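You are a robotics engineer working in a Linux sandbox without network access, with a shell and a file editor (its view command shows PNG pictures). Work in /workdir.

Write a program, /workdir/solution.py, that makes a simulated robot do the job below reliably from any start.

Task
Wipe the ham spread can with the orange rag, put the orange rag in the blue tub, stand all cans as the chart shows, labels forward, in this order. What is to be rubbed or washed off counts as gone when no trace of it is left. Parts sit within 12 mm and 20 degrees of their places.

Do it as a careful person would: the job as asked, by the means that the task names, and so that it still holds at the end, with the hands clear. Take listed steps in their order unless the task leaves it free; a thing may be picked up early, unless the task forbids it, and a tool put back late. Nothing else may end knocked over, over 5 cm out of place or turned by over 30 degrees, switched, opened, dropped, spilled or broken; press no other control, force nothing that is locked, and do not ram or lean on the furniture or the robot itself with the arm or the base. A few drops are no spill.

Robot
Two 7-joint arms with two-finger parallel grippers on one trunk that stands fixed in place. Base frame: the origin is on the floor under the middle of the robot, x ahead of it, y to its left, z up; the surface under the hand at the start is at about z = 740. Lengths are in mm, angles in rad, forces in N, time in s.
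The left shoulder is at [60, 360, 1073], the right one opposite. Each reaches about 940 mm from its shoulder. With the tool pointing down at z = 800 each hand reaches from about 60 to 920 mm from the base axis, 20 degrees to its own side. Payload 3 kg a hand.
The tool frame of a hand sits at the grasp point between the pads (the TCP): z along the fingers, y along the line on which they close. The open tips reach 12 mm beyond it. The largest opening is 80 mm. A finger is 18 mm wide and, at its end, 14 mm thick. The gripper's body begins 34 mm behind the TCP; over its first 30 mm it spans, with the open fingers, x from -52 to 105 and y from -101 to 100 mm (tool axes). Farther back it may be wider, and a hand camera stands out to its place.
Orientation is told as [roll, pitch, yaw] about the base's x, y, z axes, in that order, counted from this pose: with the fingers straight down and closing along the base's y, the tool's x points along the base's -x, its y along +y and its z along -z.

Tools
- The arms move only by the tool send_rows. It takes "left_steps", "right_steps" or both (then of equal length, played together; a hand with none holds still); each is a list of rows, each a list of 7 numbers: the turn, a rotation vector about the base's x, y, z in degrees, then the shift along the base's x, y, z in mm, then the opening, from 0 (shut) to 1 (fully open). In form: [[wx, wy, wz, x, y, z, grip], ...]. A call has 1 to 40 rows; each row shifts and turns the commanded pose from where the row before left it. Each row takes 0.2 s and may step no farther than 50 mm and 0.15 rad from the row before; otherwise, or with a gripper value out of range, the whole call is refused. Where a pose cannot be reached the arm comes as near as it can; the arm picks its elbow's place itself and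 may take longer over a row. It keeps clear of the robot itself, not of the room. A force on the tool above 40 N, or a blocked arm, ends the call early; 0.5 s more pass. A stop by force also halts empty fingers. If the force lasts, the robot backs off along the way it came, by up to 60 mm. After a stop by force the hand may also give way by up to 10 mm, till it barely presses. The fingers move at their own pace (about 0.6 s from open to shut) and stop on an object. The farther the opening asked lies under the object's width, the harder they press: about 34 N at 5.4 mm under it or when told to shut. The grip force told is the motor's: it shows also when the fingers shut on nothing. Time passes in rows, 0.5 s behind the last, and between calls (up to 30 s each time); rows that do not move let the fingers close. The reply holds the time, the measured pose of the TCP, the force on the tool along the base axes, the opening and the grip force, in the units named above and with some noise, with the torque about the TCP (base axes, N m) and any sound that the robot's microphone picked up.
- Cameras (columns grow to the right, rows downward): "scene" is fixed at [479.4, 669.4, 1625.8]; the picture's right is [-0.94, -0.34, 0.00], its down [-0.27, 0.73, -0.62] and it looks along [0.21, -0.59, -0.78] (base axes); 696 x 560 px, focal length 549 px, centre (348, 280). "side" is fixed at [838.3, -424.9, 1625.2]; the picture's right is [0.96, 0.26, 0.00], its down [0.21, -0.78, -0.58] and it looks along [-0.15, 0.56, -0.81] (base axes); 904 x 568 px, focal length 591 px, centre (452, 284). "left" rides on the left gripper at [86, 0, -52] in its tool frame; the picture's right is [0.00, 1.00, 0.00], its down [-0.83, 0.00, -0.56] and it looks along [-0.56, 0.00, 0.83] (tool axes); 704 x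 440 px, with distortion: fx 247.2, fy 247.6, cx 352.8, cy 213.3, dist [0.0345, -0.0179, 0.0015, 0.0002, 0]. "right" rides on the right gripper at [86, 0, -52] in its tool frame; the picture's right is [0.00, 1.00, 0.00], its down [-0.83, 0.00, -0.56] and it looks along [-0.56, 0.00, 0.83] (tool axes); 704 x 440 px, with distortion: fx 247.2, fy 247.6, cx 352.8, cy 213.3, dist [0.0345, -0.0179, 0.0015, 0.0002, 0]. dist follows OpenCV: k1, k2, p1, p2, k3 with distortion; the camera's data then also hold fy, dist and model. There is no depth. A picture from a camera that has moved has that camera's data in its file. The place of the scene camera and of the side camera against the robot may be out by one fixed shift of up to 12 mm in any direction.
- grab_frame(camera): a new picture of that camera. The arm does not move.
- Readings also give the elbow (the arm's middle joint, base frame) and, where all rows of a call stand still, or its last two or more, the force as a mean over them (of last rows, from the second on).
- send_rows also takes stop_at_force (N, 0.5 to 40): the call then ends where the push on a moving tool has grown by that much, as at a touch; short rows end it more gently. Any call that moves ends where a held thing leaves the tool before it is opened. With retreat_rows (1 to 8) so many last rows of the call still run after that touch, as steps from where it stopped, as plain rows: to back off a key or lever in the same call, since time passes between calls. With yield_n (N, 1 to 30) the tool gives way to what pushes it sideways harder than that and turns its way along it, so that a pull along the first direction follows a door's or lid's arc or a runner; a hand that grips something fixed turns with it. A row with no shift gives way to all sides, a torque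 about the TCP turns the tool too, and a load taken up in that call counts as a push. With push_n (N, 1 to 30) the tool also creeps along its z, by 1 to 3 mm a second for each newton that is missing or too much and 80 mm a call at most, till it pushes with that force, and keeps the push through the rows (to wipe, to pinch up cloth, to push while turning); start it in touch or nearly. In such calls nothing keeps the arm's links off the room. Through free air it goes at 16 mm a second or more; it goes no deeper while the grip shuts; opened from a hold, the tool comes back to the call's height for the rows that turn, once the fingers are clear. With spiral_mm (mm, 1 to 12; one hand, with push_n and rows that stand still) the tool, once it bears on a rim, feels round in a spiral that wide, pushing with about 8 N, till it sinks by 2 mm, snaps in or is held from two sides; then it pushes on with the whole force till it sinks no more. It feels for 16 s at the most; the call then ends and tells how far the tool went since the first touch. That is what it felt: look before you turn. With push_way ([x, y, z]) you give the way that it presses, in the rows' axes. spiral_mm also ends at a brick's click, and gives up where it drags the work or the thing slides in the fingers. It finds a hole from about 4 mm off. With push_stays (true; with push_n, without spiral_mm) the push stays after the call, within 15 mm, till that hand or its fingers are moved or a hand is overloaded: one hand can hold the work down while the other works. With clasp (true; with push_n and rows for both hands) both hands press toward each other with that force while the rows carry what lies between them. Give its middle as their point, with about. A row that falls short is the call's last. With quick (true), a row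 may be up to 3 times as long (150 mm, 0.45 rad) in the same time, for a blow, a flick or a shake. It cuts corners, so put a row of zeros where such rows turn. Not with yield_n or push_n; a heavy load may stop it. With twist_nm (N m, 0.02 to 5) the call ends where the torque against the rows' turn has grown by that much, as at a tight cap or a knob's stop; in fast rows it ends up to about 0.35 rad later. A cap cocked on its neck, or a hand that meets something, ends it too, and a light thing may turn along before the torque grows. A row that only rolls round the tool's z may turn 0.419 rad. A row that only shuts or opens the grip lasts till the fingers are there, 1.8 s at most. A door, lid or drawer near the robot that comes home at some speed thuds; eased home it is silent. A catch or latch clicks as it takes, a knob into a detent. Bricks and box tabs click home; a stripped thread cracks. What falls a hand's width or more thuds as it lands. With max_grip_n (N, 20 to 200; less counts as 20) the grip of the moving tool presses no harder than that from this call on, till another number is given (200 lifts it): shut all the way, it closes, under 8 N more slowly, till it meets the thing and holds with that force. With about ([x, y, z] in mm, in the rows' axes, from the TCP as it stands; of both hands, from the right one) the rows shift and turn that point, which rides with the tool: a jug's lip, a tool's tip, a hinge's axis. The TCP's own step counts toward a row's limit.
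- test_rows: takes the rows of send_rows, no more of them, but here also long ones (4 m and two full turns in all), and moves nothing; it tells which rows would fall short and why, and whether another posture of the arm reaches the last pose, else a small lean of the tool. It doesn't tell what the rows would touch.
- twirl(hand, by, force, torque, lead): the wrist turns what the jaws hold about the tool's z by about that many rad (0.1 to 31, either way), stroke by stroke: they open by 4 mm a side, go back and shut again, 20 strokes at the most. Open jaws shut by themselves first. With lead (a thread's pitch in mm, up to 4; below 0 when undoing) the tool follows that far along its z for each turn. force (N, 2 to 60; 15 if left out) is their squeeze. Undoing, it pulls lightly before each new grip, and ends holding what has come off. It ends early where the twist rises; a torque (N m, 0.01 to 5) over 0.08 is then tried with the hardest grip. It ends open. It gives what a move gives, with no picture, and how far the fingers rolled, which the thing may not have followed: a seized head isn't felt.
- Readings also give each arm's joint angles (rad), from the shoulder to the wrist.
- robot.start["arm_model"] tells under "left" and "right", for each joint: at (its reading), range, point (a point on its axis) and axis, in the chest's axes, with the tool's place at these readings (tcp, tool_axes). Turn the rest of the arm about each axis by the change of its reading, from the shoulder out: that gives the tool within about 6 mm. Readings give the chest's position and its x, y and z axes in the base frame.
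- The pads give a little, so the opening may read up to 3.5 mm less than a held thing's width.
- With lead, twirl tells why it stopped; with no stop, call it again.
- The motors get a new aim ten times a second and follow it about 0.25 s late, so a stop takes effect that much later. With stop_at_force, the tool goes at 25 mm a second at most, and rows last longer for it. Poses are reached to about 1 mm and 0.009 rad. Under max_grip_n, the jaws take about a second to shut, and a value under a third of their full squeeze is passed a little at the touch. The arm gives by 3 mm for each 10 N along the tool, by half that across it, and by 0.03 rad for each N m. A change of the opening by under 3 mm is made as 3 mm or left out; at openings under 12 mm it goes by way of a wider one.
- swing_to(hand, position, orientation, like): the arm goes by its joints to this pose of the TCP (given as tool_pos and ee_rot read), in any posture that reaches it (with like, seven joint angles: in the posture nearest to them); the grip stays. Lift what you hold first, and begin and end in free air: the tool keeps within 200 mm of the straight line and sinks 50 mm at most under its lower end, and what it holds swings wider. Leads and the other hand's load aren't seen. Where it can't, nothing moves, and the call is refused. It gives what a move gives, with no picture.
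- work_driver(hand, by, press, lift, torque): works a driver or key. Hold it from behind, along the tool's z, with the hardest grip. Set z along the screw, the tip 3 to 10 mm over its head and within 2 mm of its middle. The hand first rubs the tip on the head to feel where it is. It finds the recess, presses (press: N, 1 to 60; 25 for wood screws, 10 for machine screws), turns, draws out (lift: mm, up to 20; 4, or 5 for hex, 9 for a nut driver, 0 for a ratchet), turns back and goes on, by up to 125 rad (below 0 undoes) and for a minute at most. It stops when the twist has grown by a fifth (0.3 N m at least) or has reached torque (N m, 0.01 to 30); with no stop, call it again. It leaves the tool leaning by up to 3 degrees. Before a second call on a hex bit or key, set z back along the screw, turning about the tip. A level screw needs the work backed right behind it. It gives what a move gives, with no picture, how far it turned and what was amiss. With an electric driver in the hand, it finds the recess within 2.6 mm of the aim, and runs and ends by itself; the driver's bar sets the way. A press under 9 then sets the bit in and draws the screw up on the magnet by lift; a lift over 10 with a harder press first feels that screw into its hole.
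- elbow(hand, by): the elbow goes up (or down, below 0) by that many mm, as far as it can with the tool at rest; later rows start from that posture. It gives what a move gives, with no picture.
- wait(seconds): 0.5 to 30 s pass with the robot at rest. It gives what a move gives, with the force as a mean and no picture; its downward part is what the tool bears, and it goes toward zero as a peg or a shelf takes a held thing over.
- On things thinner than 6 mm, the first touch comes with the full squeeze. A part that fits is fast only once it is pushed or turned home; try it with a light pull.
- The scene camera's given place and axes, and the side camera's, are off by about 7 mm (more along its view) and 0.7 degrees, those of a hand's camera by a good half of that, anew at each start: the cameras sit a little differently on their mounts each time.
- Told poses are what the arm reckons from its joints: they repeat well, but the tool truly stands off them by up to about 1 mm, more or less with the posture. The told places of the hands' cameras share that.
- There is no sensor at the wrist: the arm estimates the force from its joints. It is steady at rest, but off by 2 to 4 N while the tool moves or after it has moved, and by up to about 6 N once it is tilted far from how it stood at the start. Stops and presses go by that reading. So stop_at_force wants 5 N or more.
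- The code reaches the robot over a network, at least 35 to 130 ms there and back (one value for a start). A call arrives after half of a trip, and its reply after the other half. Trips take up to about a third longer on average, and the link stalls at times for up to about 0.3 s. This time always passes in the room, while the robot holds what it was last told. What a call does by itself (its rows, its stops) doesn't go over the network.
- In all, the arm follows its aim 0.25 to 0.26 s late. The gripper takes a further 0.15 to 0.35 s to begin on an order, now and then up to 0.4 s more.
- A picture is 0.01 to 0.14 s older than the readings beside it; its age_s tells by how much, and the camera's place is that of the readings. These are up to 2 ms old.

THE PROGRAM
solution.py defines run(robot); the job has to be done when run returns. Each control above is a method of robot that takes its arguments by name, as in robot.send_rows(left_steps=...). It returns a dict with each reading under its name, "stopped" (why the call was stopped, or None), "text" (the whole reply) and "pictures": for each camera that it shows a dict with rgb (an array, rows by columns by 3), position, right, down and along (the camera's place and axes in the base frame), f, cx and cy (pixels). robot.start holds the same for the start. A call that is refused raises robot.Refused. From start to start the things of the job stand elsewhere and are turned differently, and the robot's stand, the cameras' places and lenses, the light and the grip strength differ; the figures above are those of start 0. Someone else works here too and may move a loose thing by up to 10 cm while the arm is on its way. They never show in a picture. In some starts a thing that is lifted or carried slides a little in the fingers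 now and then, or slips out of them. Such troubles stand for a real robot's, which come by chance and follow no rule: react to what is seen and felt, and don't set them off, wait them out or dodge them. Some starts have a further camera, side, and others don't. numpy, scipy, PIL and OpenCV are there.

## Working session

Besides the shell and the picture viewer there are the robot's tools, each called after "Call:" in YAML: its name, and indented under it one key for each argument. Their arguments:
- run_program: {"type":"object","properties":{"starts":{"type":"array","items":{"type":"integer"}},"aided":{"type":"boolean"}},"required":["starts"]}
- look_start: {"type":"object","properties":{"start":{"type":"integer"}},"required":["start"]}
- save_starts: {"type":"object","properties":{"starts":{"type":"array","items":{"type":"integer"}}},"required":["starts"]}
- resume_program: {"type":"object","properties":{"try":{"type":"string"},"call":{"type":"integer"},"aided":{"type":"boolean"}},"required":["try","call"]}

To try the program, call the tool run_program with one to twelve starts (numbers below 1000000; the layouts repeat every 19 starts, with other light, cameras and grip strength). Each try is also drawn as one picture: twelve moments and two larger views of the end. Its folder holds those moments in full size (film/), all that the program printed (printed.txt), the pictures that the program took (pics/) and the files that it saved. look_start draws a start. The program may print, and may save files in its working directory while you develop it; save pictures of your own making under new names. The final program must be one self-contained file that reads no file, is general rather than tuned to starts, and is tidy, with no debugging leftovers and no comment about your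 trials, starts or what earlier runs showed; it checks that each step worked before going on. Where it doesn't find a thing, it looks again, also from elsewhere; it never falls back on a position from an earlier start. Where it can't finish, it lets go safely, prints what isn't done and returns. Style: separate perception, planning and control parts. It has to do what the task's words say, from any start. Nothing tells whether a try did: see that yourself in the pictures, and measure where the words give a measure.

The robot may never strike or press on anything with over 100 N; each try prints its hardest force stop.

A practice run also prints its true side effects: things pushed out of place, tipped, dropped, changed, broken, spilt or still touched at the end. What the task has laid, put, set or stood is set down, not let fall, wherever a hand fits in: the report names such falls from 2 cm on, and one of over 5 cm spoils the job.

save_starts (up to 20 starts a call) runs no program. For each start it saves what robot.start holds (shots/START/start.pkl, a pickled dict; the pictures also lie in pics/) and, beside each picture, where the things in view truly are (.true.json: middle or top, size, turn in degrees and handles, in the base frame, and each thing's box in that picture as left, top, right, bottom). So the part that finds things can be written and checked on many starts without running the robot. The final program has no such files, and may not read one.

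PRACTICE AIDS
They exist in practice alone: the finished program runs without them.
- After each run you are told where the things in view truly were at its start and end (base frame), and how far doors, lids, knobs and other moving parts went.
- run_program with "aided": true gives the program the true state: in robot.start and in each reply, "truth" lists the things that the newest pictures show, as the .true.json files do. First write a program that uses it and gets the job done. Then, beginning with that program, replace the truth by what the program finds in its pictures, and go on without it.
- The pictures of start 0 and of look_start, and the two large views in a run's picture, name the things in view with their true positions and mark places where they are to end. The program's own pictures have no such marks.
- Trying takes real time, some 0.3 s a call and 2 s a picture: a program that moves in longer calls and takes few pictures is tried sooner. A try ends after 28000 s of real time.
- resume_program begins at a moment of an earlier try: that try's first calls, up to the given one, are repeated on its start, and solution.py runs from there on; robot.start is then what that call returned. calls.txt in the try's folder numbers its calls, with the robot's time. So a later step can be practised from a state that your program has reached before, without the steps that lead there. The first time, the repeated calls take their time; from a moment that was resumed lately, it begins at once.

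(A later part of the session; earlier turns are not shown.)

```bash
cd /workdir && ls src dev runs | head -100 && wc -l src/*.py && cat src/50_reach.py && cat src/90_job.py
```

```text
dev:
base.py
cases
drop.py
ed.py
labels.py
labels_raw.npy
layouts.py
lib.py
m0.png
m1.png
m2.png
m3.png
m4.png
mkatlas.py
mont.py
mont2.py
resume.py
show.py
src_v1
sum.sh
t10.py
t11.py
t12.py
t13.py
t2.py
t3.py
t4.py
t5.py
t6.py
t7.py
t8.py
t9.py
t_chart.py
t_plan.py
tail.py
tr.py
v.png
v2.png
x1.py
x2.py
x3.py
x4.py
x5.py
x6.py
x7.py

runs:
002_start0
003_start0
004_start0
005_start19
006_start1
006_start11
006_start14
006_start16
006_start2
006_start3
006_start5
006_start9
007_start0
007_start14
007_start5
008_start0
008_start11
008_start14
008_start25
008_start3
008_start7
009_start3
010_start115
010_start116
010_start118
010_start119
010_start122
010_start123
010_start124
010_start126
010_start127
010_start129
010_start130
010_start131
011_start120
011_start132
011_start133
011_start136
011_start140
011_start144
011_start147
011_start153
012_start160
012_start161
012_start162
012_start163
013_start160
013_start161
013_start163
013_start164
013_start165
013_start166
    16 src/00_head.py
    59 src/10_geometry.py
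   111 src/15_labels.py
   171 src/20_camera.py
   357 src/30_cans.py
   113 src/32_strays.py
   188 src/35_stand.py
    84 src/40_rag.py
   120 src/45_scene.py
    97 src/50_reach.py
   165 src/55_room.py
   297 src/60_moves.py
   133 src/70_control.py
   163 src/75_looking.py
   143 src/80_rag.py
   150 src/85_cans.py
   104 src/90_job.py
  2471 total


# ======================================================================================
# Planning: poses and what the arms can reach
# ======================================================================================

SHOULDER = {hand: np.array([60.0, 360.0 * SIDE[hand], 1073.0]) for hand in HANDS}
UPPER_ARM, FOREARM, FOREARM_KINK = 326.6, 392.8, np.radians(12.1)
HAND_LENGTH, WRIST_OFFSET = 207.0, 88.0
LONGEST_REACH = 715.0                 # shoulder to wrist, with the elbow still a little bent
ROLL_RANGE = (-188.0, 96.0)           # of the last joint, well within its stops


@dataclass(frozen=True, eq=False)
class Pose:
    """A pose of a hand, with angles as for tool_axes. The fields may also be arrays of many poses."""
    position: np.ndarray
    yaw: float
    tilt: float
    bank: float = 0.0

    @property
    def axes(self):
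        return tool_axes(self.yaw, self.tilt, self.bank)

    def shifted(self, shift):
        return replace(self, position=self.position + shift)

    def raised(self, by):
        return self.shifted(np.multiply.outer(by, UP))

    def backed(self, by):
        """Raised in the plane of the pads, so that they slide past what is between them."""
        return self.shifted(by * np.cross(level(self.yaw), self.axes[..., 1]))

    def at_height(self, z):
        return self.raised(z - self.position[..., 2])

    def __getitem__(self, index):
        angles = np.broadcast_arrays(self.yaw, self.tilt, self.bank)
        return Pose(self.position[index], *(angle[index] for angle in angles))


def bearing(hand, position):
    return heading_of(position - SHOULDER[hand])


def hand_pose(hand, position, yaw, tilt, bank=0.0):
    """The pose with its yaw counted in the one turn that this hand's wrist can make."""
    middle = bearing(hand, np.asarray(position, float)) + SIDE[hand] * np.mean(ROLL_RANGE)
    return Pose(np.asarray(position, float), middle + wrap(yaw - middle), tilt, bank)


def pose_of(hand, position, axes):
    """The pose(s) with the given tool axes."""
    return hand_pose(hand, position, heading_of(axes[..., 1]) - 90,
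                     np.degrees(np.arctan2(-axes[..., 2, 0], -axes[..., 2, 2])),
                     np.degrees(np.arcsin(np.clip(axes[..., 2, 1], -1, 1))))


def posture(hand, pose):
    """Wrist point, wrist bend and last joint's angle of the arm with its elbow up."""
    x, y, z = np.moveaxis(pose.axes, -1, 0)
    root = pose.position - HAND_LENGTH * z - SHOULDER[hand]
    forearm = unit(root)
    for _ in range(6):
        offset = unit(forearm - np.sum(forearm * z, -1, keepdims=True) * z + 1e-9)
        wrist = root - WRIST_OFFSET * offset
        span = np.linalg.norm(wrist, axis=-1)
        droop = np.arccos(np.clip((span ** 2 + FOREARM ** 2 - UPPER_ARM ** 2) / (2 * span * FOREARM), -1, 1))
        slope = (np.arcsin(wrist[..., 2] / span) - droop - FOREARM_KINK)[..., None]
        forearm = unit(wrist * [1, 1, 0]) * np.cos(slope) + UP * np.sin(slope)
    bend = np.degrees(np.arccos(np.clip(np.sum(forearm * z, -1), -1, 1)))
    plain = pose.yaw - bearing(hand, pose.position)
    roll = plain + wrap(-np.degrees(np.arctan2(np.sum(offset * y, -1), -np.sum(offset * x, -1))) - plain)
    return wrist + SHOULDER[hand], bend, SIDE[hand] * roll


def reach_to_spare(hand, pose):
    """How many mm farther the arm could stretch at each pose; negative where it can't take the pose."""
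    wrist, bend, roll = posture(hand, pose)
    spare = LONGEST_REACH - np.linalg.norm(wrist - SHOULDER[hand], axis=-1)
    return np.where((bend > 12) & (bend < 150) & (roll > ROLL_RANGE[0]) & (roll < ROLL_RANGE[1]), spare, -99.0)


def within_reach(hand, pose, spare=0.0):
    """The pose(s), drawn toward the shoulder until the arm has that much length to spare."""
    for _ in range(3):
        arm = posture(hand, pose)[0] - SHOULDER[hand]
        excess = np.maximum(np.linalg.norm(arm, axis=-1) + spare - LONGEST_REACH, 0)
        pose = replace(pose, position=pose.position - excess[..., None] * unit(arm * [1, 1, 0]))
    return pose


def blend(start, end, shares):
    """Poses at the given shares of the way from start to end."""
    return Pose(*(a + np.multiply.outer(shares, b - a) for a, b in zip(astuple(start), astuple(end))))


# ======================================================================================
# The job
# ======================================================================================

DIRTY_KIND = KINDS.index("ham spread")
MOST_TRIES, MOST_MOVES, MOST_IDLE_ROUNDS = 5, 50, 8


class Job:
    """Goes through the steps in their order; after a mishap it looks afresh and takes up what is open."""

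    def __init__(self, robot):
        self.worker = Stocker(robot)
        self.wiped = False
        self.wipe_tries = self.rag_tries = self.moves = 0

    def rag_is_put_away(self):
        """The rag lies in the tub; after several tries, a corner may rest on the rim."""
        return self.worker.scene.overhang < (12 if self.rag_tries < 3 else 90)

    def undone(self):
        scene = self.worker.scene
        if scene is None or scene.wanted is None:
            return ["all of the job"]
        return (["wiping the ham spread can"] * (not self.wiped)
                + ["putting the rag in the tub"] * (not self.rag_is_put_away())
                + [f"standing the {KINDS[scene.wanted[cell]]} can on step {cell[0] + 1}, place {cell[1] + 1}"
                   for cell in scene.open_cells()])

    def make_moves(self, choose):
        """Make the moves that `choose` gets from a planner, until it gets none."""
        worker = self.worker
        while self.moves < MOST_MOVES and (move := choose(Planner(worker.scene, worker.empty_hands()))):
            self.moves += 1
            worker.carry_out(move)

    def dirty_can(self):
        can = first_found(can for can in self.worker.scene.standing_cans() if can.kind == DIRTY_KIND)
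        if can is None:
            raise Mishap("the ham spread can is not to be seen")
        return can

    def wipe(self):
        self.wipe_tries += 1
        self.worker.wipe(self.dirty_can())
        self.wiped, self.rag_tries = True, 0

    def put_rag_away(self):
        """Lay the rag in the tub; with the hand free again, look at the wiped lid from close by."""
        self.rag_tries += 1
        self.worker.lay_rag_in_tub()
        if self.rag_is_put_away():
            self.wiped = self.worker.lid_is_clean(self.dirty_can())

    def work(self):
        """Take the open steps in their order. One that has failed again and again is passed over."""
        moves_before = self.moves
        self.make_moves(Planner.next_rescue)
        if self.moves > moves_before and not self.rag_is_put_away():
            return                    # the fallen can may have hidden the rag or the tub
        while True:
            if not self.wiped and self.wipe_tries < MOST_TRIES:
                self.wipe()
            elif not self.rag_is_put_away() and self.rag_tries < MOST_TRIES:
                self.put_rag_away()
            else:
                break
        self.make_moves(Planner.next_move)

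    def attempt(self, action, *arguments):
        """Carry out an action. Returns whether it went through without a mishap."""
        try:
            action(*arguments)
        except (Mishap, self.worker.rig.robot.Refused) as trouble:
            print("Mishap:", trouble)
            return False
        return True

    def recover(self):
        """Leave no can in a hand: on a free spot if that can be done, or else right where it is."""
        if not any(self.attempt(self.worker.free_hands) for _ in range(3)):
            for hand in list(self.worker.held):
                self.attempt(self.worker.let_go, hand)

    def run(self):
        worker = self.worker
        rounds = Counter()            # how often the work has got stuck with the same parts undone
        while max(rounds.values(), default=0) < MOST_IDLE_ROUNDS:
            if self.attempt(worker.survey):
                if not self.undone():
                    break
                self.attempt(self.work)
            self.recover()
            rounds[len(self.undone())] += 1
        for action, hand in itertools.product((worker.let_go, worker.park), HANDS):
            self.attempt(action, hand)
        for part in self.undone():
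            print("Not done:", part)


def run(robot):
    Job(robot).run()
```

```bash
cd /workdir && cat src/00_head.py src/10_geometry.py && head -c 900 src/15_labels.py && echo ... && tail -n 14 src/15_labels.py | cut -c1-140 && cat src/20_camera.py
```

```text
"""Wipe the ham spread can, put the rag in the tub and stock the can stand as its chart shows.

Parts: geometry, perception, planning, control and the job itself.
Lengths are in mm and angles in degrees, in the robot's base frame, unless a name says otherwise.
"""
import base64
import copy
import itertools
from collections import Counter
from dataclasses import astuple, dataclass, field, replace

import cv2
import numpy as np
from scipy import ndimage
from scipy.optimize import least_squares, minimize
from scipy.spatial.transform import Rotation


# ======================================================================================
# Geometry: sizes of the things and small helpers
# ======================================================================================

HANDS = ("left", "right")
SIDE = {"left": 1, "right": -1}
UP = np.array([0.0, 0.0, 1.0])
TOOL_DOWN = np.diag([-1.0, 1.0, -1.0])

TABLE_Z = 740.0
TRAY_Z = TABLE_Z + 4.0
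CAN_R, CAN_H = 27.0, 88.0


def wrap(angle):
    """The angle brought into -180..180."""
    return (angle + 180.0) % 360.0 - 180.0


def unit(v):
    return v / np.linalg.norm(v, axis=-1, keepdims=True)


def level(heading):
    """Horizontal unit vector(s) of the given heading(s)."""
    a = np.radians(heading)
    return np.stack([np.cos(a), np.sin(a), np.zeros_like(a)], axis=-1)


def heading_of(v):
    return np.degrees(np.arctan2(v[..., 1], v[..., 0]))


def turn_z(angle):
    return np.stack(np.broadcast_arrays(level(angle), level(angle + 90), UP), axis=-1)


def tool_axes(yaw, tilt, bank=0.0):
    """Tool axes (columns): the fingers lean by `tilt` toward `yaw`, and the closing line slopes by `bank`."""
    lean, slope = np.radians(tilt)[..., None], np.radians(bank)[..., None]
    ahead, closing = level(yaw), level(yaw + 90) * np.cos(slope) + UP * np.sin(slope)
    up = np.cross(ahead, closing)
    return np.stack(np.broadcast_arrays(-ahead * np.cos(lean) - up * np.sin(lean), closing,
                                        ahead * np.sin(lean) - up * np.cos(lean)), axis=-1)


def distance(a, b):
    return np.linalg.norm(a - b, axis=-1)


def first_found(results):
    """The first of the results that is not None, or None."""
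    return next(filter(None, results), None)


def box_corners(low, high):
    return np.array(list(itertools.product(*zip(low, high))), float)


# The products, and their labels unrolled one under the other (a JPEG; fronts in the middle).
KINDS = ("ham spread", "cream corn", "tomato paste", "herring", "coconut cream", "chicken loaf")
LABEL_SHEET = """
/9j/4AAQSkZJRgABAQAAAQABAAD/2wBDAAkGBwgHBgkIBwgKCgkLDRYPDQwMDRsUFRAWIB0iIiAdHx8kKDQsJCYxJx8fLT0tMTU3
Ojo6Iys/RD84QzQ5Ojf/2wBDAQoKCg0MDRoPDxo3JR8lNzc3Nzc3Nzc3Nzc3Nzc3Nzc3Nzc3Nzc3Nzc3Nzc3Nzc3Nzc3Nzc3Nzc3
Nzc3Nzc3Nzf/wAARCAD8AHgDASIAAhEBAxEB/8QAGwAAAQUBAQAAAAAAAAAAAAAABQACAwQGBwH/xABIEAACAQMDAQUDBgwEBQMF
AAABAgMABBEFEiExEyJBUWEGcYEUFSMykaEkJTNCUmJysbLB0eE0c5LwFjVDotJTdOJjgoOT8f/EABkBAAMBAQEAAAAAAAAAAAAA
AAECAwQABf/EACwRAAIBAgUCBAcBAQAAAAAAAAABAgMRBBIhMVETQRQiYaEFFTJCUpHwcbH/2gAMAwEAAhEDEQA/AMxDqTSzoBa9
pNKwR9nVgeMKPA0VNpqRXPzBdMY/yO+EkEeO/jvfdQPRv+caf4fhUX8QroNv7MafbQxKsuqFEIdVdiR48fU8c8ip1JRg9jfdmUex
vQSnzDciJu8+Fw270OOF9KB3t40EzJcWYjuM7ZVxtAHovgfWt7P7PWcLSxqdTRO8SRJheucjA/39lYb2mje...
Dumtv9Un9azj31xazyxoQCrFSQWI495rp9uO7zXMLk4vbrJ/6z+OPH3ijCTe5gxCyJZWeDV74/8AVOPLFenV74D6/wD21AzsseVY
e7f/APKmNI6g7gpB64fP86oZFUnfcuxa1eg9593wpUNBpUrQXWmu5Z0JvxzZZx+WXP210fvdrEGitznBZgRwfHFcz0Q/jazzj8sv
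766ZsjabOLb345Nc9zRhfpZLIYt0io0THad6ucHP8qxV823WtVAKIdvBAJxwOBzWxbBeYMY92Dw648up8axuoSrDruqbmQZTg5xz
gYxToavsjVaDrmmwaPZxTXsKSJEAys3INS3+o6Dehe01CFWHIKvXMYHVZ43lG5AwLDzGea1/z3oId90Svk5DfJwMDB/tQcBKWJkt
naxak+ZST+N1K+QcD+VRLD7PR7fwmF8cjdMT/OvI9T0cuknyQtFg4UWvQ565rxL7SUO2W2L4hC/4fBDefSlyJGh4qo95EE2m6JcT
NJ87wwjOVSPAC0Wt77R7OJYxqaylQBueTNZ3TJ9Pto7SS7iwUjcPug3ck5B9eP31PNrGjrbEW8I7RUYKDEByT50riTjWe7aNImv6
UvW+i+Brn1xcxm6uHVzhpWIKg8gn31SPOcVf0BQ+pruVWARzhhkZ2mmjGxCdWVVpMqrNGO6zMO9ngH+teieN1wScn3/1ovDdTNfG
PbEE2E47FPAn0q/A4mhIkSMglgfowPD3VRxscqDvuZItzgUqYTyTSpbEJLUn0qdLfUbaaUnZHIrMfTNbX/iix38XS4znJiOazcmj
2ypkNL/qH9KgOmQBSd0n20cpppuUFZG0f2q0slyLpjkEBexNYvXLuO91W4uICSjkYJGM8AUxrGJVBBf7aabWMKD3vtplEFSUpqzK
uadCnaypHu2hmAyfDNHrbRrSS07Ru03ftVpNE9jdJvNNM8wn35xxJj+VNYj0mZp9JuIhsttTjIB247TaPDp9teDTL0v3tQiD7Dt+
l689M/GtgvsNoxkTi4wTyO0/tQbWfZfT7LUlghM2wjOC+f5UuR8lMoEOk3jR9m17AQSBt7XI6ZoQy7XKnGVOOKJatp0FpKViL4Hm
c1TS2Q4zu59aGVgyFduDirWj3TWd8k6iIlAe7IcAgjFWYrCBpAGDEHnrUl7ptrEO4h/1GuyjKDTuWl9oMMzC1sgy/rHJpg9oJGU7
YbbDjG0Mc80Ijt4muNpTK+WTRKTTLRYiyxYOOuTRsNefICY5JHFKr9pp8MzHeX+BpULE3E//2Q==
"""


# ======================================================================================
# Perception: pictures and the calibration of the hand cameras
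# ======================================================================================

class View:
    """One picture of a hand camera. `mount` corrects the camera's told place (shift, rotation)."""

    def __init__(self, picture, hand, tool, gap, mount):
        self.hand, self.tool, self.gap, self.mount = hand, tool, gap, mount
        self.colours = np.asarray(picture["rgb"], np.float32)
        self.told_position = np.asarray(picture["position"], float)
        axes = np.stack([picture["right"], picture["down"], picture["along"]], 1)
        self.told_axes = Rotation.from_matrix(axes).as_matrix()
        self.focal = np.array([picture["f"], picture.get("fy", picture["f"])])
        self.centre = np.array([picture["cx"], picture["cy"]])
        self.dist = np.asarray(picture.get("dist", np.zeros(5)), float)
        self.refresh()

    def place(self, mount):
        """The camera's position and axes for a given correction of its mount."""
        return (self.told_position + self.told_axes @ mount[:3],
                self.told_axes @ Rotation.from_rotvec(mount[3:]).as_matrix())

    def refresh(self):
        """Take over the present correction and blank out the hand's own fingers and body."""
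        self.position, self.axes = self.place(self.mount)
        self.clear = np.full(self.colours.shape[:2], 255, np.uint8)
        self.clear[[0, 1, -2, -1], :] = self.clear[:, [0, 1, -2, -1]] = 0
        tcp, axes = self.tool
        inner = self.gap / 2
        for side in (-1, 1):
            pad = box_corners((-11, side * (inner - 1), -11), (11, side * (inner + 16), 14))
            knee = box_corners((-12, side * (inner + 4), -11), (12, side * (inner + 17), -10))
            root = box_corners((-14, side * (inner - 2), -46), (14, side * (inner + 29), -30))
            self.blank(tcp + pad @ axes.T)
            self.blank(tcp + np.vstack([knee, root]) @ axes.T)
        self.blank(tcp + box_corners((-30, -95, -70), (24, 95, -42)) @ axes.T)

    def blank(self, corners):
        ahead = (corners - self.position) @ self.axes[:, 2] > 5
        if ahead.sum() > 2:
            pixels = np.clip(self.project(corners[ahead])[0], -4000, 4000)
            cv2.fillConvexPoly(self.clear, cv2.convexHull(pixels.astype(np.int32)), 0)

    def project(self, points):
        """Pixels of points, and whether each lies within the lens's field."""
        local = (points - self.position) @ self.axes
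        depth = np.maximum(local[..., 2], 1e-3)
        x, y = local[..., 0] / depth, local[..., 1] / depth
        r2 = x * x + y * y
        inside = (local[..., 2] > 5) & (r2 < 3.6)
        r2 = np.minimum(r2, 3.6)
        k1, k2, p1, p2, k3 = self.dist
        gain = 1 + r2 * (k1 + r2 * (k2 + r2 * k3))
        xy = np.clip(x * y, -2, 2)
        u = x * gain + 2 * p1 * xy + p2 * (r2 + 2 * np.minimum(x * x, 3.6))
        v = y * gain + 2 * p2 * xy + p1 * (r2 + 2 * np.minimum(y * y, 3.6))
        return np.stack([u, v], -1) * self.focal + self.centre, inside

    def read(self, pixels):
        """Colours at pixels (any leading shape), and whether each is in clear view."""
        shape = pixels.shape[:-1]
        grid = np.clip(pixels, -9, 9999).astype(np.float32).reshape(-1, shape[-1], 2)
        colours = cv2.remap(self.colours, grid, None, cv2.INTER_LINEAR).reshape(shape + (3,))
        return colours, cv2.remap(self.clear, grid, None, cv2.INTER_NEAREST).reshape(shape) > 0

    def sample(self, points):
        """Colours in the direction of points, and whether each is in clear view."""
        pixels, inside = self.project(points)
        colours, seen = self.read(pixels)
        return colours, seen & inside

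    def without(self, solids):
        """This view with convex solids (each an array of corners) blanked out."""
        other = copy.copy(self)
        other.clear = self.clear.copy()
        for corners in solids:
            other.blank(corners)
        return other


class Plan:
    """A square raster over the table, as seen from above."""

    def __init__(self, x, y, step):
        self.origin, self.step = np.array([x[0], y[0]], float), step
        self.xy = np.stack(np.meshgrid(np.arange(*x, step), np.arange(*y, step), indexing="ij"), -1)

    @classmethod
    def around(cls, point, reach, step):
        return cls((point[0] - reach, point[0] + reach + step / 2),
                   (point[1] - reach, point[1] + reach + step / 2), step)

    def points(self, z):
        return np.dstack([self.xy, np.full(self.xy.shape[:2], float(z))])

    def place(self, index):
        return self.origin + np.asarray(index, float) * self.step


def steepness(view, points):
    """Sine of the angle under which the camera looks down on points."""
    return unit(view.position - points)[..., 2]


def top_down_features(view, sift):
    """Features of the picture laid flat on the table: their rays (camera axes) and descriptors."""
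    plan = Plan.around(view.position + 110 * unit(view.axes[:, 2] * [1, 1, 0]), 400, 1.0)
    points = plan.points(TABLE_Z)
    colours, seen = view.sample(points)
    seen = ndimage.binary_erosion(seen & (steepness(view, points) > 0.5), iterations=5)
    keys, marks = sift.detectAndCompute(colours.mean(-1).astype(np.uint8), seen.astype(np.uint8))
    if marks is None:
        return np.zeros((0, 3)), np.zeros((0, 128), np.float32)
    flat = np.array([[*plan.place(key.pt[::-1]), TABLE_Z] for key in keys])
    return unit((flat - view.position) @ view.axes), np.sqrt(marks / marks.sum(1, keepdims=True))


def ray_miss(from_a, ray_a, from_b, ray_b):
    """By what angle (rad) pairs of rays miss each other, and where they come nearest."""
    normal = np.cross(ray_a, ray_b)
    size = np.linalg.norm(normal, axis=1) + 1e-9
    between = from_b - from_a
    far_a = np.sum(np.cross(between, ray_b) * normal, 1) / size ** 2
    far_b = np.sum(np.cross(between, ray_a) * normal, 1) / size ** 2
    miss = np.sum(between * normal, 1) / size / np.hypot(far_a, far_b)
    return miss, from_a + ray_a * far_a[:, None]


def calibrate(views, mounts):
    """Correct both cameras' mounts so that rays to the same feature meet. Returns how many do."""
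    sift = cv2.SIFT_create(1500, contrastThreshold=0.012, edgeThreshold=7)
    features = [top_down_features(view, sift) for view in views]
    pairs, rays = [], []
    for (a, (rays_a, marks_a)), (b, (rays_b, marks_b)) in itertools.combinations(enumerate(features), 2):
        if min(len(rays_a), len(rays_b)) < 10:
            continue
        on_table = [v.position + (r @ v.axes.T) * ((TABLE_Z + 30 - v.position[2]) / (r @ v.axes[2]))[:, None]
                    for v, r in ((views[a], rays_a), (views[b], rays_b))]
        apart = np.hypot(*(on_table[0][:, None, k] - on_table[1][None, :, k] for k in (0, 1)))
        unlike = np.where(apart < 120, 2.0001 - 2 * marks_a @ marks_b.T, 2.0)
        best = unlike.argmin(1)
        first, second = np.partition(unlike, 1, axis=1)[:, :2].T
        for i in np.flatnonzero((first < 0.6 * second) & (first < 0.2)
                                & (unlike.argmin(0)[best] == np.arange(len(best)))):
            pairs.append((a, b))
            rays.append((rays_a[i], rays_b[best[i]]))
    if len(pairs) < 50:
        return 0
    pairs, rays = np.array(pairs), np.array(rays)
    spread = np.tile([5.0, 5.0, 5.0, 0.01, 0.01, 0.01], 2)

    def misses(guess):
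        both = dict(zip(HANDS, (guess * spread).reshape(2, 6)))
        positions, axes = map(np.array, zip(*(view.place(both[view.hand]) for view in views)))
        world = np.einsum("nkij,nkj->nki", axes[pairs], rays)
        return ray_miss(positions[pairs[:, 0]], world[:, 0], positions[pairs[:, 1]], world[:, 1])

    guess = np.concatenate([mounts[hand] for hand in HANDS]) / spread
    for tolerance in (0.03, 0.012, 0.005, 0.003):
        miss, meet = misses(guess)
        good = (np.abs(miss) < 3 * tolerance) & (np.abs(meet[:, 2] - TABLE_Z - 50) < 90)
        guess = least_squares(lambda g: np.append(misses(g)[0][good] / tolerance, 0.3 * g),
                              guess, loss="soft_l1", f_scale=0.6).x
    for hand, mount in zip(HANDS, (guess * spread).reshape(2, 6)):
        mounts[hand][:] = mount
    for view in views:
        view.refresh()
    return int(np.sum(np.abs(misses(guess)[0]) < 0.004))
```

```bash
cd /workdir && cat src/30_cans.py
```

```text
# ======================================================================================
# Perception: cans
# ======================================================================================

NO_KIND = -1


@dataclass(eq=False)
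class Can:
    """A can: its middle, its axes (columns: label front, sideways, toward the lid) and its kind."""
    centre: np.ndarray
    axes: np.ndarray = field(default_factory=lambda: np.eye(3))
    kind: int = NO_KIND
    match: float = 0.0

    @classmethod
    def standing(cls, foot, front=0.0, kind=NO_KIND):
        return cls(np.asarray(foot, float) + UP * CAN_H / 2, turn_z(front), kind)

    @property
    def name(self):
        return KINDS[self.kind] + " can"

    @property
    def foot(self):
        return self.centre - self.axes[:, 2] * CAN_H / 2

    @property
    def lid(self):
        return self.centre + self.axes[:, 2] * CAN_H / 2

    @property
    def front(self):
        return float(heading_of(self.axes[:, 0]))

    @property
    def lean(self):
        return float(np.degrees(np.arccos(np.clip(self.axes[2, 2], -1, 1))))

    @property
    def upright(self):
        return self.lean < 6

    def flipped(self):
        return replace(self, axes=self.axes * [1, -1, -1])

    def world(self, local):
        return self.centre + local @ self.axes.T

    def outline(self, margin=1.0):
        ring = (CAN_R + margin) * level(np.arange(0.0, 360.0, 15.0))
        return self.world(np.vstack([ring + UP * (CAN_H / 2 + margin), ring - UP * CAN_H / 2]))

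    def held_in(self, tool):
        """The can in the frame of a tool (TCP and axes)."""
        return replace(self, centre=(self.centre - tool[0]) @ tool[1], axes=tool[1].T @ self.axes)

    def carried_by(self, tool):
        """A can given in a tool's frame, back in the base frame."""
        return replace(self, centre=tool[0] + tool[1] @ self.centre, axes=tool[1] @ self.axes)

    def nudged(self, shift, turn):
        """The can shifted (mm) and turned about its middle (rotation vector, degrees)."""
        spin = cv2.Rodrigues(np.radians(np.asarray(turn, float)))[0]
        return replace(self, centre=self.centre + shift, axes=spin @ self.axes)


LABEL_R, LABEL_STEP = 25.9, 3.0
LABELS = cv2.imdecode(np.frombuffer(base64.b64decode(LABEL_SHEET), np.uint8), cv2.IMREAD_COLOR)
LABELS = LABELS[..., ::-1].reshape(len(KINDS), -1, 120, 3).astype(np.float32)
LABEL_ROWS = LABELS.shape[1]


def wall_grid(fineness):
    """Points of the label's raster on a can's wall, in the can's axes, and their normals."""
    angles = (np.arange(120 * fineness) + 0.5) * LABEL_STEP / fineness - 180
    heights = 42 - (np.arange(LABEL_ROWS * fineness) + 0.5) * 2 / fineness
    normals = level(angles)
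    return LABEL_R * normals[None] + heights[:, None, None] * UP, normals


WALL, WALL_NORMALS = wall_grid(2)
WALL_TRUST = np.interp(np.arange(LABEL_ROWS), [0, 1, LABEL_ROWS - 10, LABEL_ROWS - 1], [0.4, 1, 1, 0.15])


def tint(colours):
    """Colour without brightness: the shares of red, green and blue."""
    return colours / (colours.sum(-1, keepdims=True) + 15)


def pattern(colours, weight):
    """The print on an unrolled label, with the shading taken out."""
    def spread(values):
        return ndimage.uniform_filter(values, (15, 17, 1), mode=("constant", "wrap", "constant"))
    tone = np.log(colours + 25)
    return tone - spread(tone * weight[..., None]) / (spread(weight[..., None]) + 1e-6)


LABEL_PATTERNS = np.array([pattern(label, np.ones(label.shape[:2], np.float32)) for label in LABELS])


def unroll(can, view):
    """The can's wall as the view shows it, on the label's raster, with a weight for each spot."""
    eye = (view.position - can.centre) @ can.axes
    facing = (WALL_NORMALS @ eye - LABEL_R) / np.linalg.norm(eye - LABEL_R * WALL_NORMALS, axis=1)
    shown = facing > 0.2
    colours, weight = np.zeros(WALL.shape, np.float32), np.zeros(WALL.shape[:2], np.float32)
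    if shown.any():
        colours[:, shown], seen = view.sample(can.world(WALL[:, shown]))
        weight[:, shown] = seen * np.minimum(facing[shown] - 0.2, 0.35) / 0.35
    size = (120, LABEL_ROWS)
    weight = weight.reshape(LABEL_ROWS, 2, 120, 2).min((1, 3)) * WALL_TRUST[:, None]
    near = min(1.0, 170.0 / np.linalg.norm(eye)) ** 2
    return cv2.resize(colours, size, interpolation=cv2.INTER_AREA), (weight * near).astype(np.float32)


def label_scores(can, views):
    """For each kind (rows) and step of turn (columns): how like the print is and how unlike the colours are."""
    def sweep(seen, known):
        both = np.conj(np.fft.rfft(known, axis=2)) * np.fft.rfft(seen, axis=1)
        return np.fft.irfft(both.sum((1, 3)), 120, axis=1)

    cross, known_power, tint_miss = np.zeros((3, len(KINDS), 120))
    seen_power = amount = 1e-6
    known_tints = ndimage.uniform_filter(tint(LABELS), (1, 5, 5, 1))
    for view in views:
        colours, weight = unroll(can, view)
        if weight.sum() < 10:
            continue
        seen, w = pattern(colours, weight), np.repeat(weight[..., None], 3, -1)
        cross += sweep(seen * w, LABEL_PATTERNS)
        known_power += sweep(w, LABEL_PATTERNS ** 2)
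        seen_power += np.sum(w * seen ** 2)
        tints = ndimage.uniform_filter(tint(colours), (5, 5, 1))
        tint_miss += np.sum(w * tints ** 2) - 2 * sweep(w * tints, known_tints) + sweep(w, known_tints ** 2)
        amount += weight.sum()
    likeness = cross / np.sqrt(seen_power * np.abs(known_power) + 1e-6) * min(1.0, amount / 120)
    return likeness, 2.5 * np.maximum(np.sqrt(np.abs(tint_miss) / amount) - 0.1, 0)


def read_label(can, views):
    """The can turned about its own axis as the pictures show it, and with its kind if it had none."""
    scores, off_colour = label_scores(can, views)
    if can.kind == NO_KIND:
        scores -= off_colour
    kind = int(scores.max(1).argmax()) if can.kind == NO_KIND else can.kind
    return replace(can, axes=can.axes @ turn_z(scores[kind].argmax() * LABEL_STEP), kind=kind,
                   match=float(scores[kind].max()))


def best_reading(guesses, views):
    return max((read_label(guess, views) for guess in guesses), key=lambda reading: reading.match)


def label_likeness(can, view):
    """Correlation of the wall in one view with the can's label, and the amount of wall seen."""
    colours, weight = unroll(can, view)
    if weight.sum() < 10:
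        return 0.0, 0.0
    seen, known, w = pattern(colours, weight), pattern(LABELS[can.kind], weight), weight[..., None]
    power = np.sqrt(np.sum(w * seen ** 2) * np.sum(w * known ** 2)) + 1e-6
    return float(np.sum(w * seen * known) / power), float(weight.sum())


def outline_contrast(can, view):
    """Mean contrast (0..1) across the can's outline in the view, and the share of it that is seen."""
    eye = (view.position - can.centre) @ can.axes
    toward, apart = heading_of(eye), np.hypot(eye[0], eye[1])
    edge = np.degrees(np.arccos(min(1.0, CAN_R / apart)))
    end = UP * (CAN_H / 2 - 0.6)
    rim = CAN_R - 0.3
    top_hidden = edge if eye[2] > end[2] else 180 - edge
    top_middle = toward + (180 if eye[2] > end[2] else 0)
    curves = [rim * level(top_middle + np.linspace(-1, 1, 41) * (180 - top_hidden)) + end]
    if edge > 35:
        for side in (-1, 1):
            curves.append(LABEL_R * level(toward + side * edge) + np.linspace(-30, 38, 13)[:, None] * UP)
    pixels, inside = view.project(can.world(np.vstack(curves)))
    starts = np.cumsum([len(curve) for curve in curves])[:-1]
    along = np.vstack([np.gradient(part, axis=0) for part in np.split(pixels, starts)])
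    across = unit(along + 1e-9)[:, ::-1] * [1.2, -1.2]
    colours, seen = view.read(np.stack([pixels + across, pixels - across]))
    seen = seen.all(0) & inside
    jump = np.linalg.norm(colours[0] - colours[1], axis=-1) / (colours.mean((0, 2)) + 30)
    return float(np.sum(seen * jump / (jump + 0.35)) / (seen.sum() + 5)), float(seen.mean())


def clear_of(can, others, views):
    """The views with those other cans blanked out that hide a part of this one."""
    def parting(other):
        """A point between the two cans, and the direction from this one toward the other."""
        spines = [np.linspace(one.foot, one.lid, 9)[1:-1] for one in (can, other)]
        return min((((a + b) / 2, b - a) for a, b in itertools.product(*spines)), key=lambda pair: pair[1] @ pair[1])

    fences = [(other.outline(), *parting(other)) for other in others if np.linalg.norm(other.centre - can.centre) > 25]
    return [view.without([outline for outline, point, way in fences if (view.position - point) @ way > 0])
            for view in views]


def best_views(can, others, views, count):
    """The views that show most of the can's wall, with the other cans blanked out."""
    views = clear_of(can, others, sorted(views, key=lambda view: distance(view.position, can.centre))[:9])
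    amounts = np.array([unroll(can, view)[1].sum() for view in views])
    return [views[i] for i in np.argsort(-amounts)[:count] if amounts[i] >= 0.2 * amounts.max()]


def fit_can(can, views, freedoms):
    """The can moved so that its label and outline fit the views best.

    Each freedom is a shift and a turn (six numbers) about as large as the doubt in that direction.
    """
    freedoms = np.array(freedoms, float)

    def moved(amounts):
        change = amounts @ freedoms
        return can.nudged(change[:3], change[3:])

    label_weights = np.array([min(1.0, unroll(can, view)[1].sum() / 500) for view in views])
    edge_weights = np.array([outline_contrast(can, view)[1] * min(1.0, 170 / np.linalg.norm(
        view.position - can.lid)) for view in views])

    def cost(amounts):
        trial = moved(amounts)
        return 0.004 * amounts @ amounts - sum(
            (a * label_likeness(trial, view)[0] if a > 0.03 else 0) + b * outline_contrast(trial, view)[0]
            for view, a, b in zip(views, label_weights, edge_weights))

    simplex = np.vstack([np.zeros(len(freedoms)), np.eye(len(freedoms)) * 0.6])
    found = moved(minimize(cost, simplex[0], method="Nelder-Mead",
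                           options=dict(initial_simplex=simplex, xatol=0.04, fatol=0.002, maxfev=220)).x)
    likeness, amounts = np.array([label_likeness(found, view) for view in views]).T
    return replace(found, match=float(likeness @ amounts / max(amounts.sum(), 120)))


STANDING = [(2.5, 0, 0, 0, 0, 0), (0, 2.5, 0, 0, 0, 0), (0, 0, 0, 0, 0, 5)]
ANY_WAY = np.diag([3.0, 3.0, 3.0, 6.0, 6.0, 6.0])
SURE_MATCH, GOOD_MATCH = 0.45, 0.8


def better_fit(usual, unusual):
    """The usual fit, unless the other one matches clearly better."""
    return unusual if unusual.match > max(usual.match + 0.1, SURE_MATCH + 0.05) else usual


def fit_freely(can, others, views):
    """The best fit of a can in any pose, from a rough guess of its middle and of the line of its axis."""
    for _ in range(3):
        chosen = best_views(can, others, views, 4)
        can = fit_can(best_reading([can, can.flipped()], chosen), chosen, ANY_WAY)
    return can


def ring_map(views, plan, z):
    """How much each spot of the plan looks like the middle of a lid at height z."""
    reach = int(30 / plan.step)
    di, dj = np.mgrid[-reach:reach + 1, -reach:reach + 1] * plan.step
    radius, angle = np.hypot(di, dj), np.arctan2(di, dj)
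    ring = np.exp(-((radius - 25.5) / 2.5) ** 2) + 0.3 * np.exp(-((radius - 20) / 2.5) ** 2)
    ring /= ring.sum()
    points = plan.points(z)
    total, weights = np.zeros((2,) + points.shape[:2], np.float32)
    for view in views:
        colours, seen = view.sample(points)
        colours = cv2.GaussianBlur(np.log(colours + 25), (0, 0), 0.7)
        gj, gi = (cv2.Sobel(colours, -1, *order) / 8 for order in ((1, 0), (0, 1)))
        power = ((gi ** 2 + gj ** 2).sum(-1) + 0.004) / (seen + 1e-9)
        score = (cv2.filter2D((gj ** 2 - gi ** 2).sum(-1) / power, -1, ring * np.cos(2 * angle))
                 + cv2.filter2D(2 * (gi * gj).sum(-1) / power, -1, ring * np.sin(2 * angle)))
        shown = cv2.filter2D(seen.astype(np.float32), -1, ring)
        away = np.linalg.norm(view.position - points, axis=-1)
        weight = (np.clip(steepness(view, points) - 0.3, 0, 0.4) * np.clip(4 * shown - 2.6, 0, 1)
                  * np.minimum(1, 250 / away) ** 2)
        total += weight * score
        weights += weight
    return total / (weights + 0.04)


def lid_spots(views, plan, z, least=0.2):
    """Feet of the cans whose lids show at about height z, the clearest first."""
    score = ring_map(views, plan, z - 1)
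    peaks = np.argwhere((score == ndimage.maximum_filter(score, int(60 / plan.step))) & (score > least))
    peaks = sorted(peaks, key=lambda peak: -score[tuple(peak)])
    return [np.append(plan.place(peak), z - CAN_H) for peak in peaks]


def study_can(can, others, views):
    """Kind, place and turn of a can on end whose place is known to a few millimetres."""
    views = best_views(can, others, views, 3)
    guesses = [can.nudged((*shift, 0), (0, 0, 0)) for shift in itertools.product((-3, 0, 3), repeat=2)]
    return fit_can(best_reading(guesses, views), views, STANDING)


def can_under_lid(guess, others, views):
    """The can that belongs to a lid: as a rule it stands, but it may lean or be upside down."""
    can = study_can(guess, others, views)
    if can.match < GOOD_MATCH:
        can = better_fit(can, study_can(guess.flipped(), others, views))
    if 0.3 < can.match < 0.65:
        can = better_fit(can, fit_freely(can, others, views))
    return can


def find_again(can, others, view):
    """The standing can as one close picture shows it, or None if it is not where it should be."""
    if steepness(view, can.lid) < 0.5:                  # the lid shows too flat: go by the label
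        seen = study_can(can, others, [view])
        return seen if seen.match > SURE_MATCH else None
    views = clear_of(can, others, [view])
    shifts = [foot + UP * CAN_H - can.lid for foot in lid_spots(views, Plan.around(can.lid, 48, 1.5), can.lid[2], 0.25)]
    for shift in shifts:
        if np.linalg.norm(shift) < 14:
            guess = replace(can, centre=can.centre + shift)
            seen = fit_can(guess, views, STANDING)
            return seen if seen.match > GOOD_MATCH else better_fit(seen, study_can(guess, others, [view]))
    return None


def between_pads(held):
    """A can given in the tool's frame, centred and squared as the pads hold it."""
    axis = held.axes[:, 2]
    return held.nudged(held.centre * [0, -1, 0], np.degrees(np.cross(axis, unit(axis * [1, 0, 1]))))


def play_in_fingers(can, tool):
    """Freedoms (1 mm or degree) of a held can: two shifts aside, spin, slide, pivot about the pads and tip."""
    tcp, axes = tool
    along, closing = can.axes[:, 2], axes[:, 1]
    across, still = np.cross(closing, along), np.zeros(3)
    pivot, tip = (np.append(np.cross(axis, can.centre - tcp) * np.radians(1.0), axis) for axis in (closing, across))
    return np.array([(*across, *still), (*closing, *still), (*still, *along), (*along, *still), pivot, tip])


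def fit_held(held, view, doubt):
    """How a can lies in the hand (in the tool's frame), if it may have slid or pivoted by about `doubt`.

    If its label showed well before and now fits worse, it is looked for farther off.
    """
    def fitted(guess, sizes):
        freedoms = [size * way for size, way in zip(sizes, play_in_fingers(guess, view.tool)) if size]
        return fit_can(guess, [view], freedoms)

    def slid(down, aside, angle):
        turn = Rotation.from_rotvec([0, angle, 0], degrees=True).as_matrix()
        centre = held.centre - down * held.axes[:, 2] + aside * np.cross([0, 1, 0], held.axes[:, 2])
        return Can(turn @ centre, turn @ held.axes, held.kind).carried_by(view.tool)

    near = fitted(held.carried_by(view.tool), (1.5, 0.6, 3, doubt, doubt, 0))
    if held.match > 0.65 and near.match < held.match - 0.06:
        guesses = itertools.product(range(-4, 29, 4), range(-8, 9, 4), range(-48, 49, 6))
        far = best_reading([near, *itertools.starmap(slid, guesses)], [view])
        for _ in range(4):
            far = fitted(far, (2, 1, 4, 3, 8, 5))
        if far.match > max(near.match + 0.03, held.match - 0.15):
            return far.held_in(view.tool)
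    return between_pads(near.held_in(view.tool))
```

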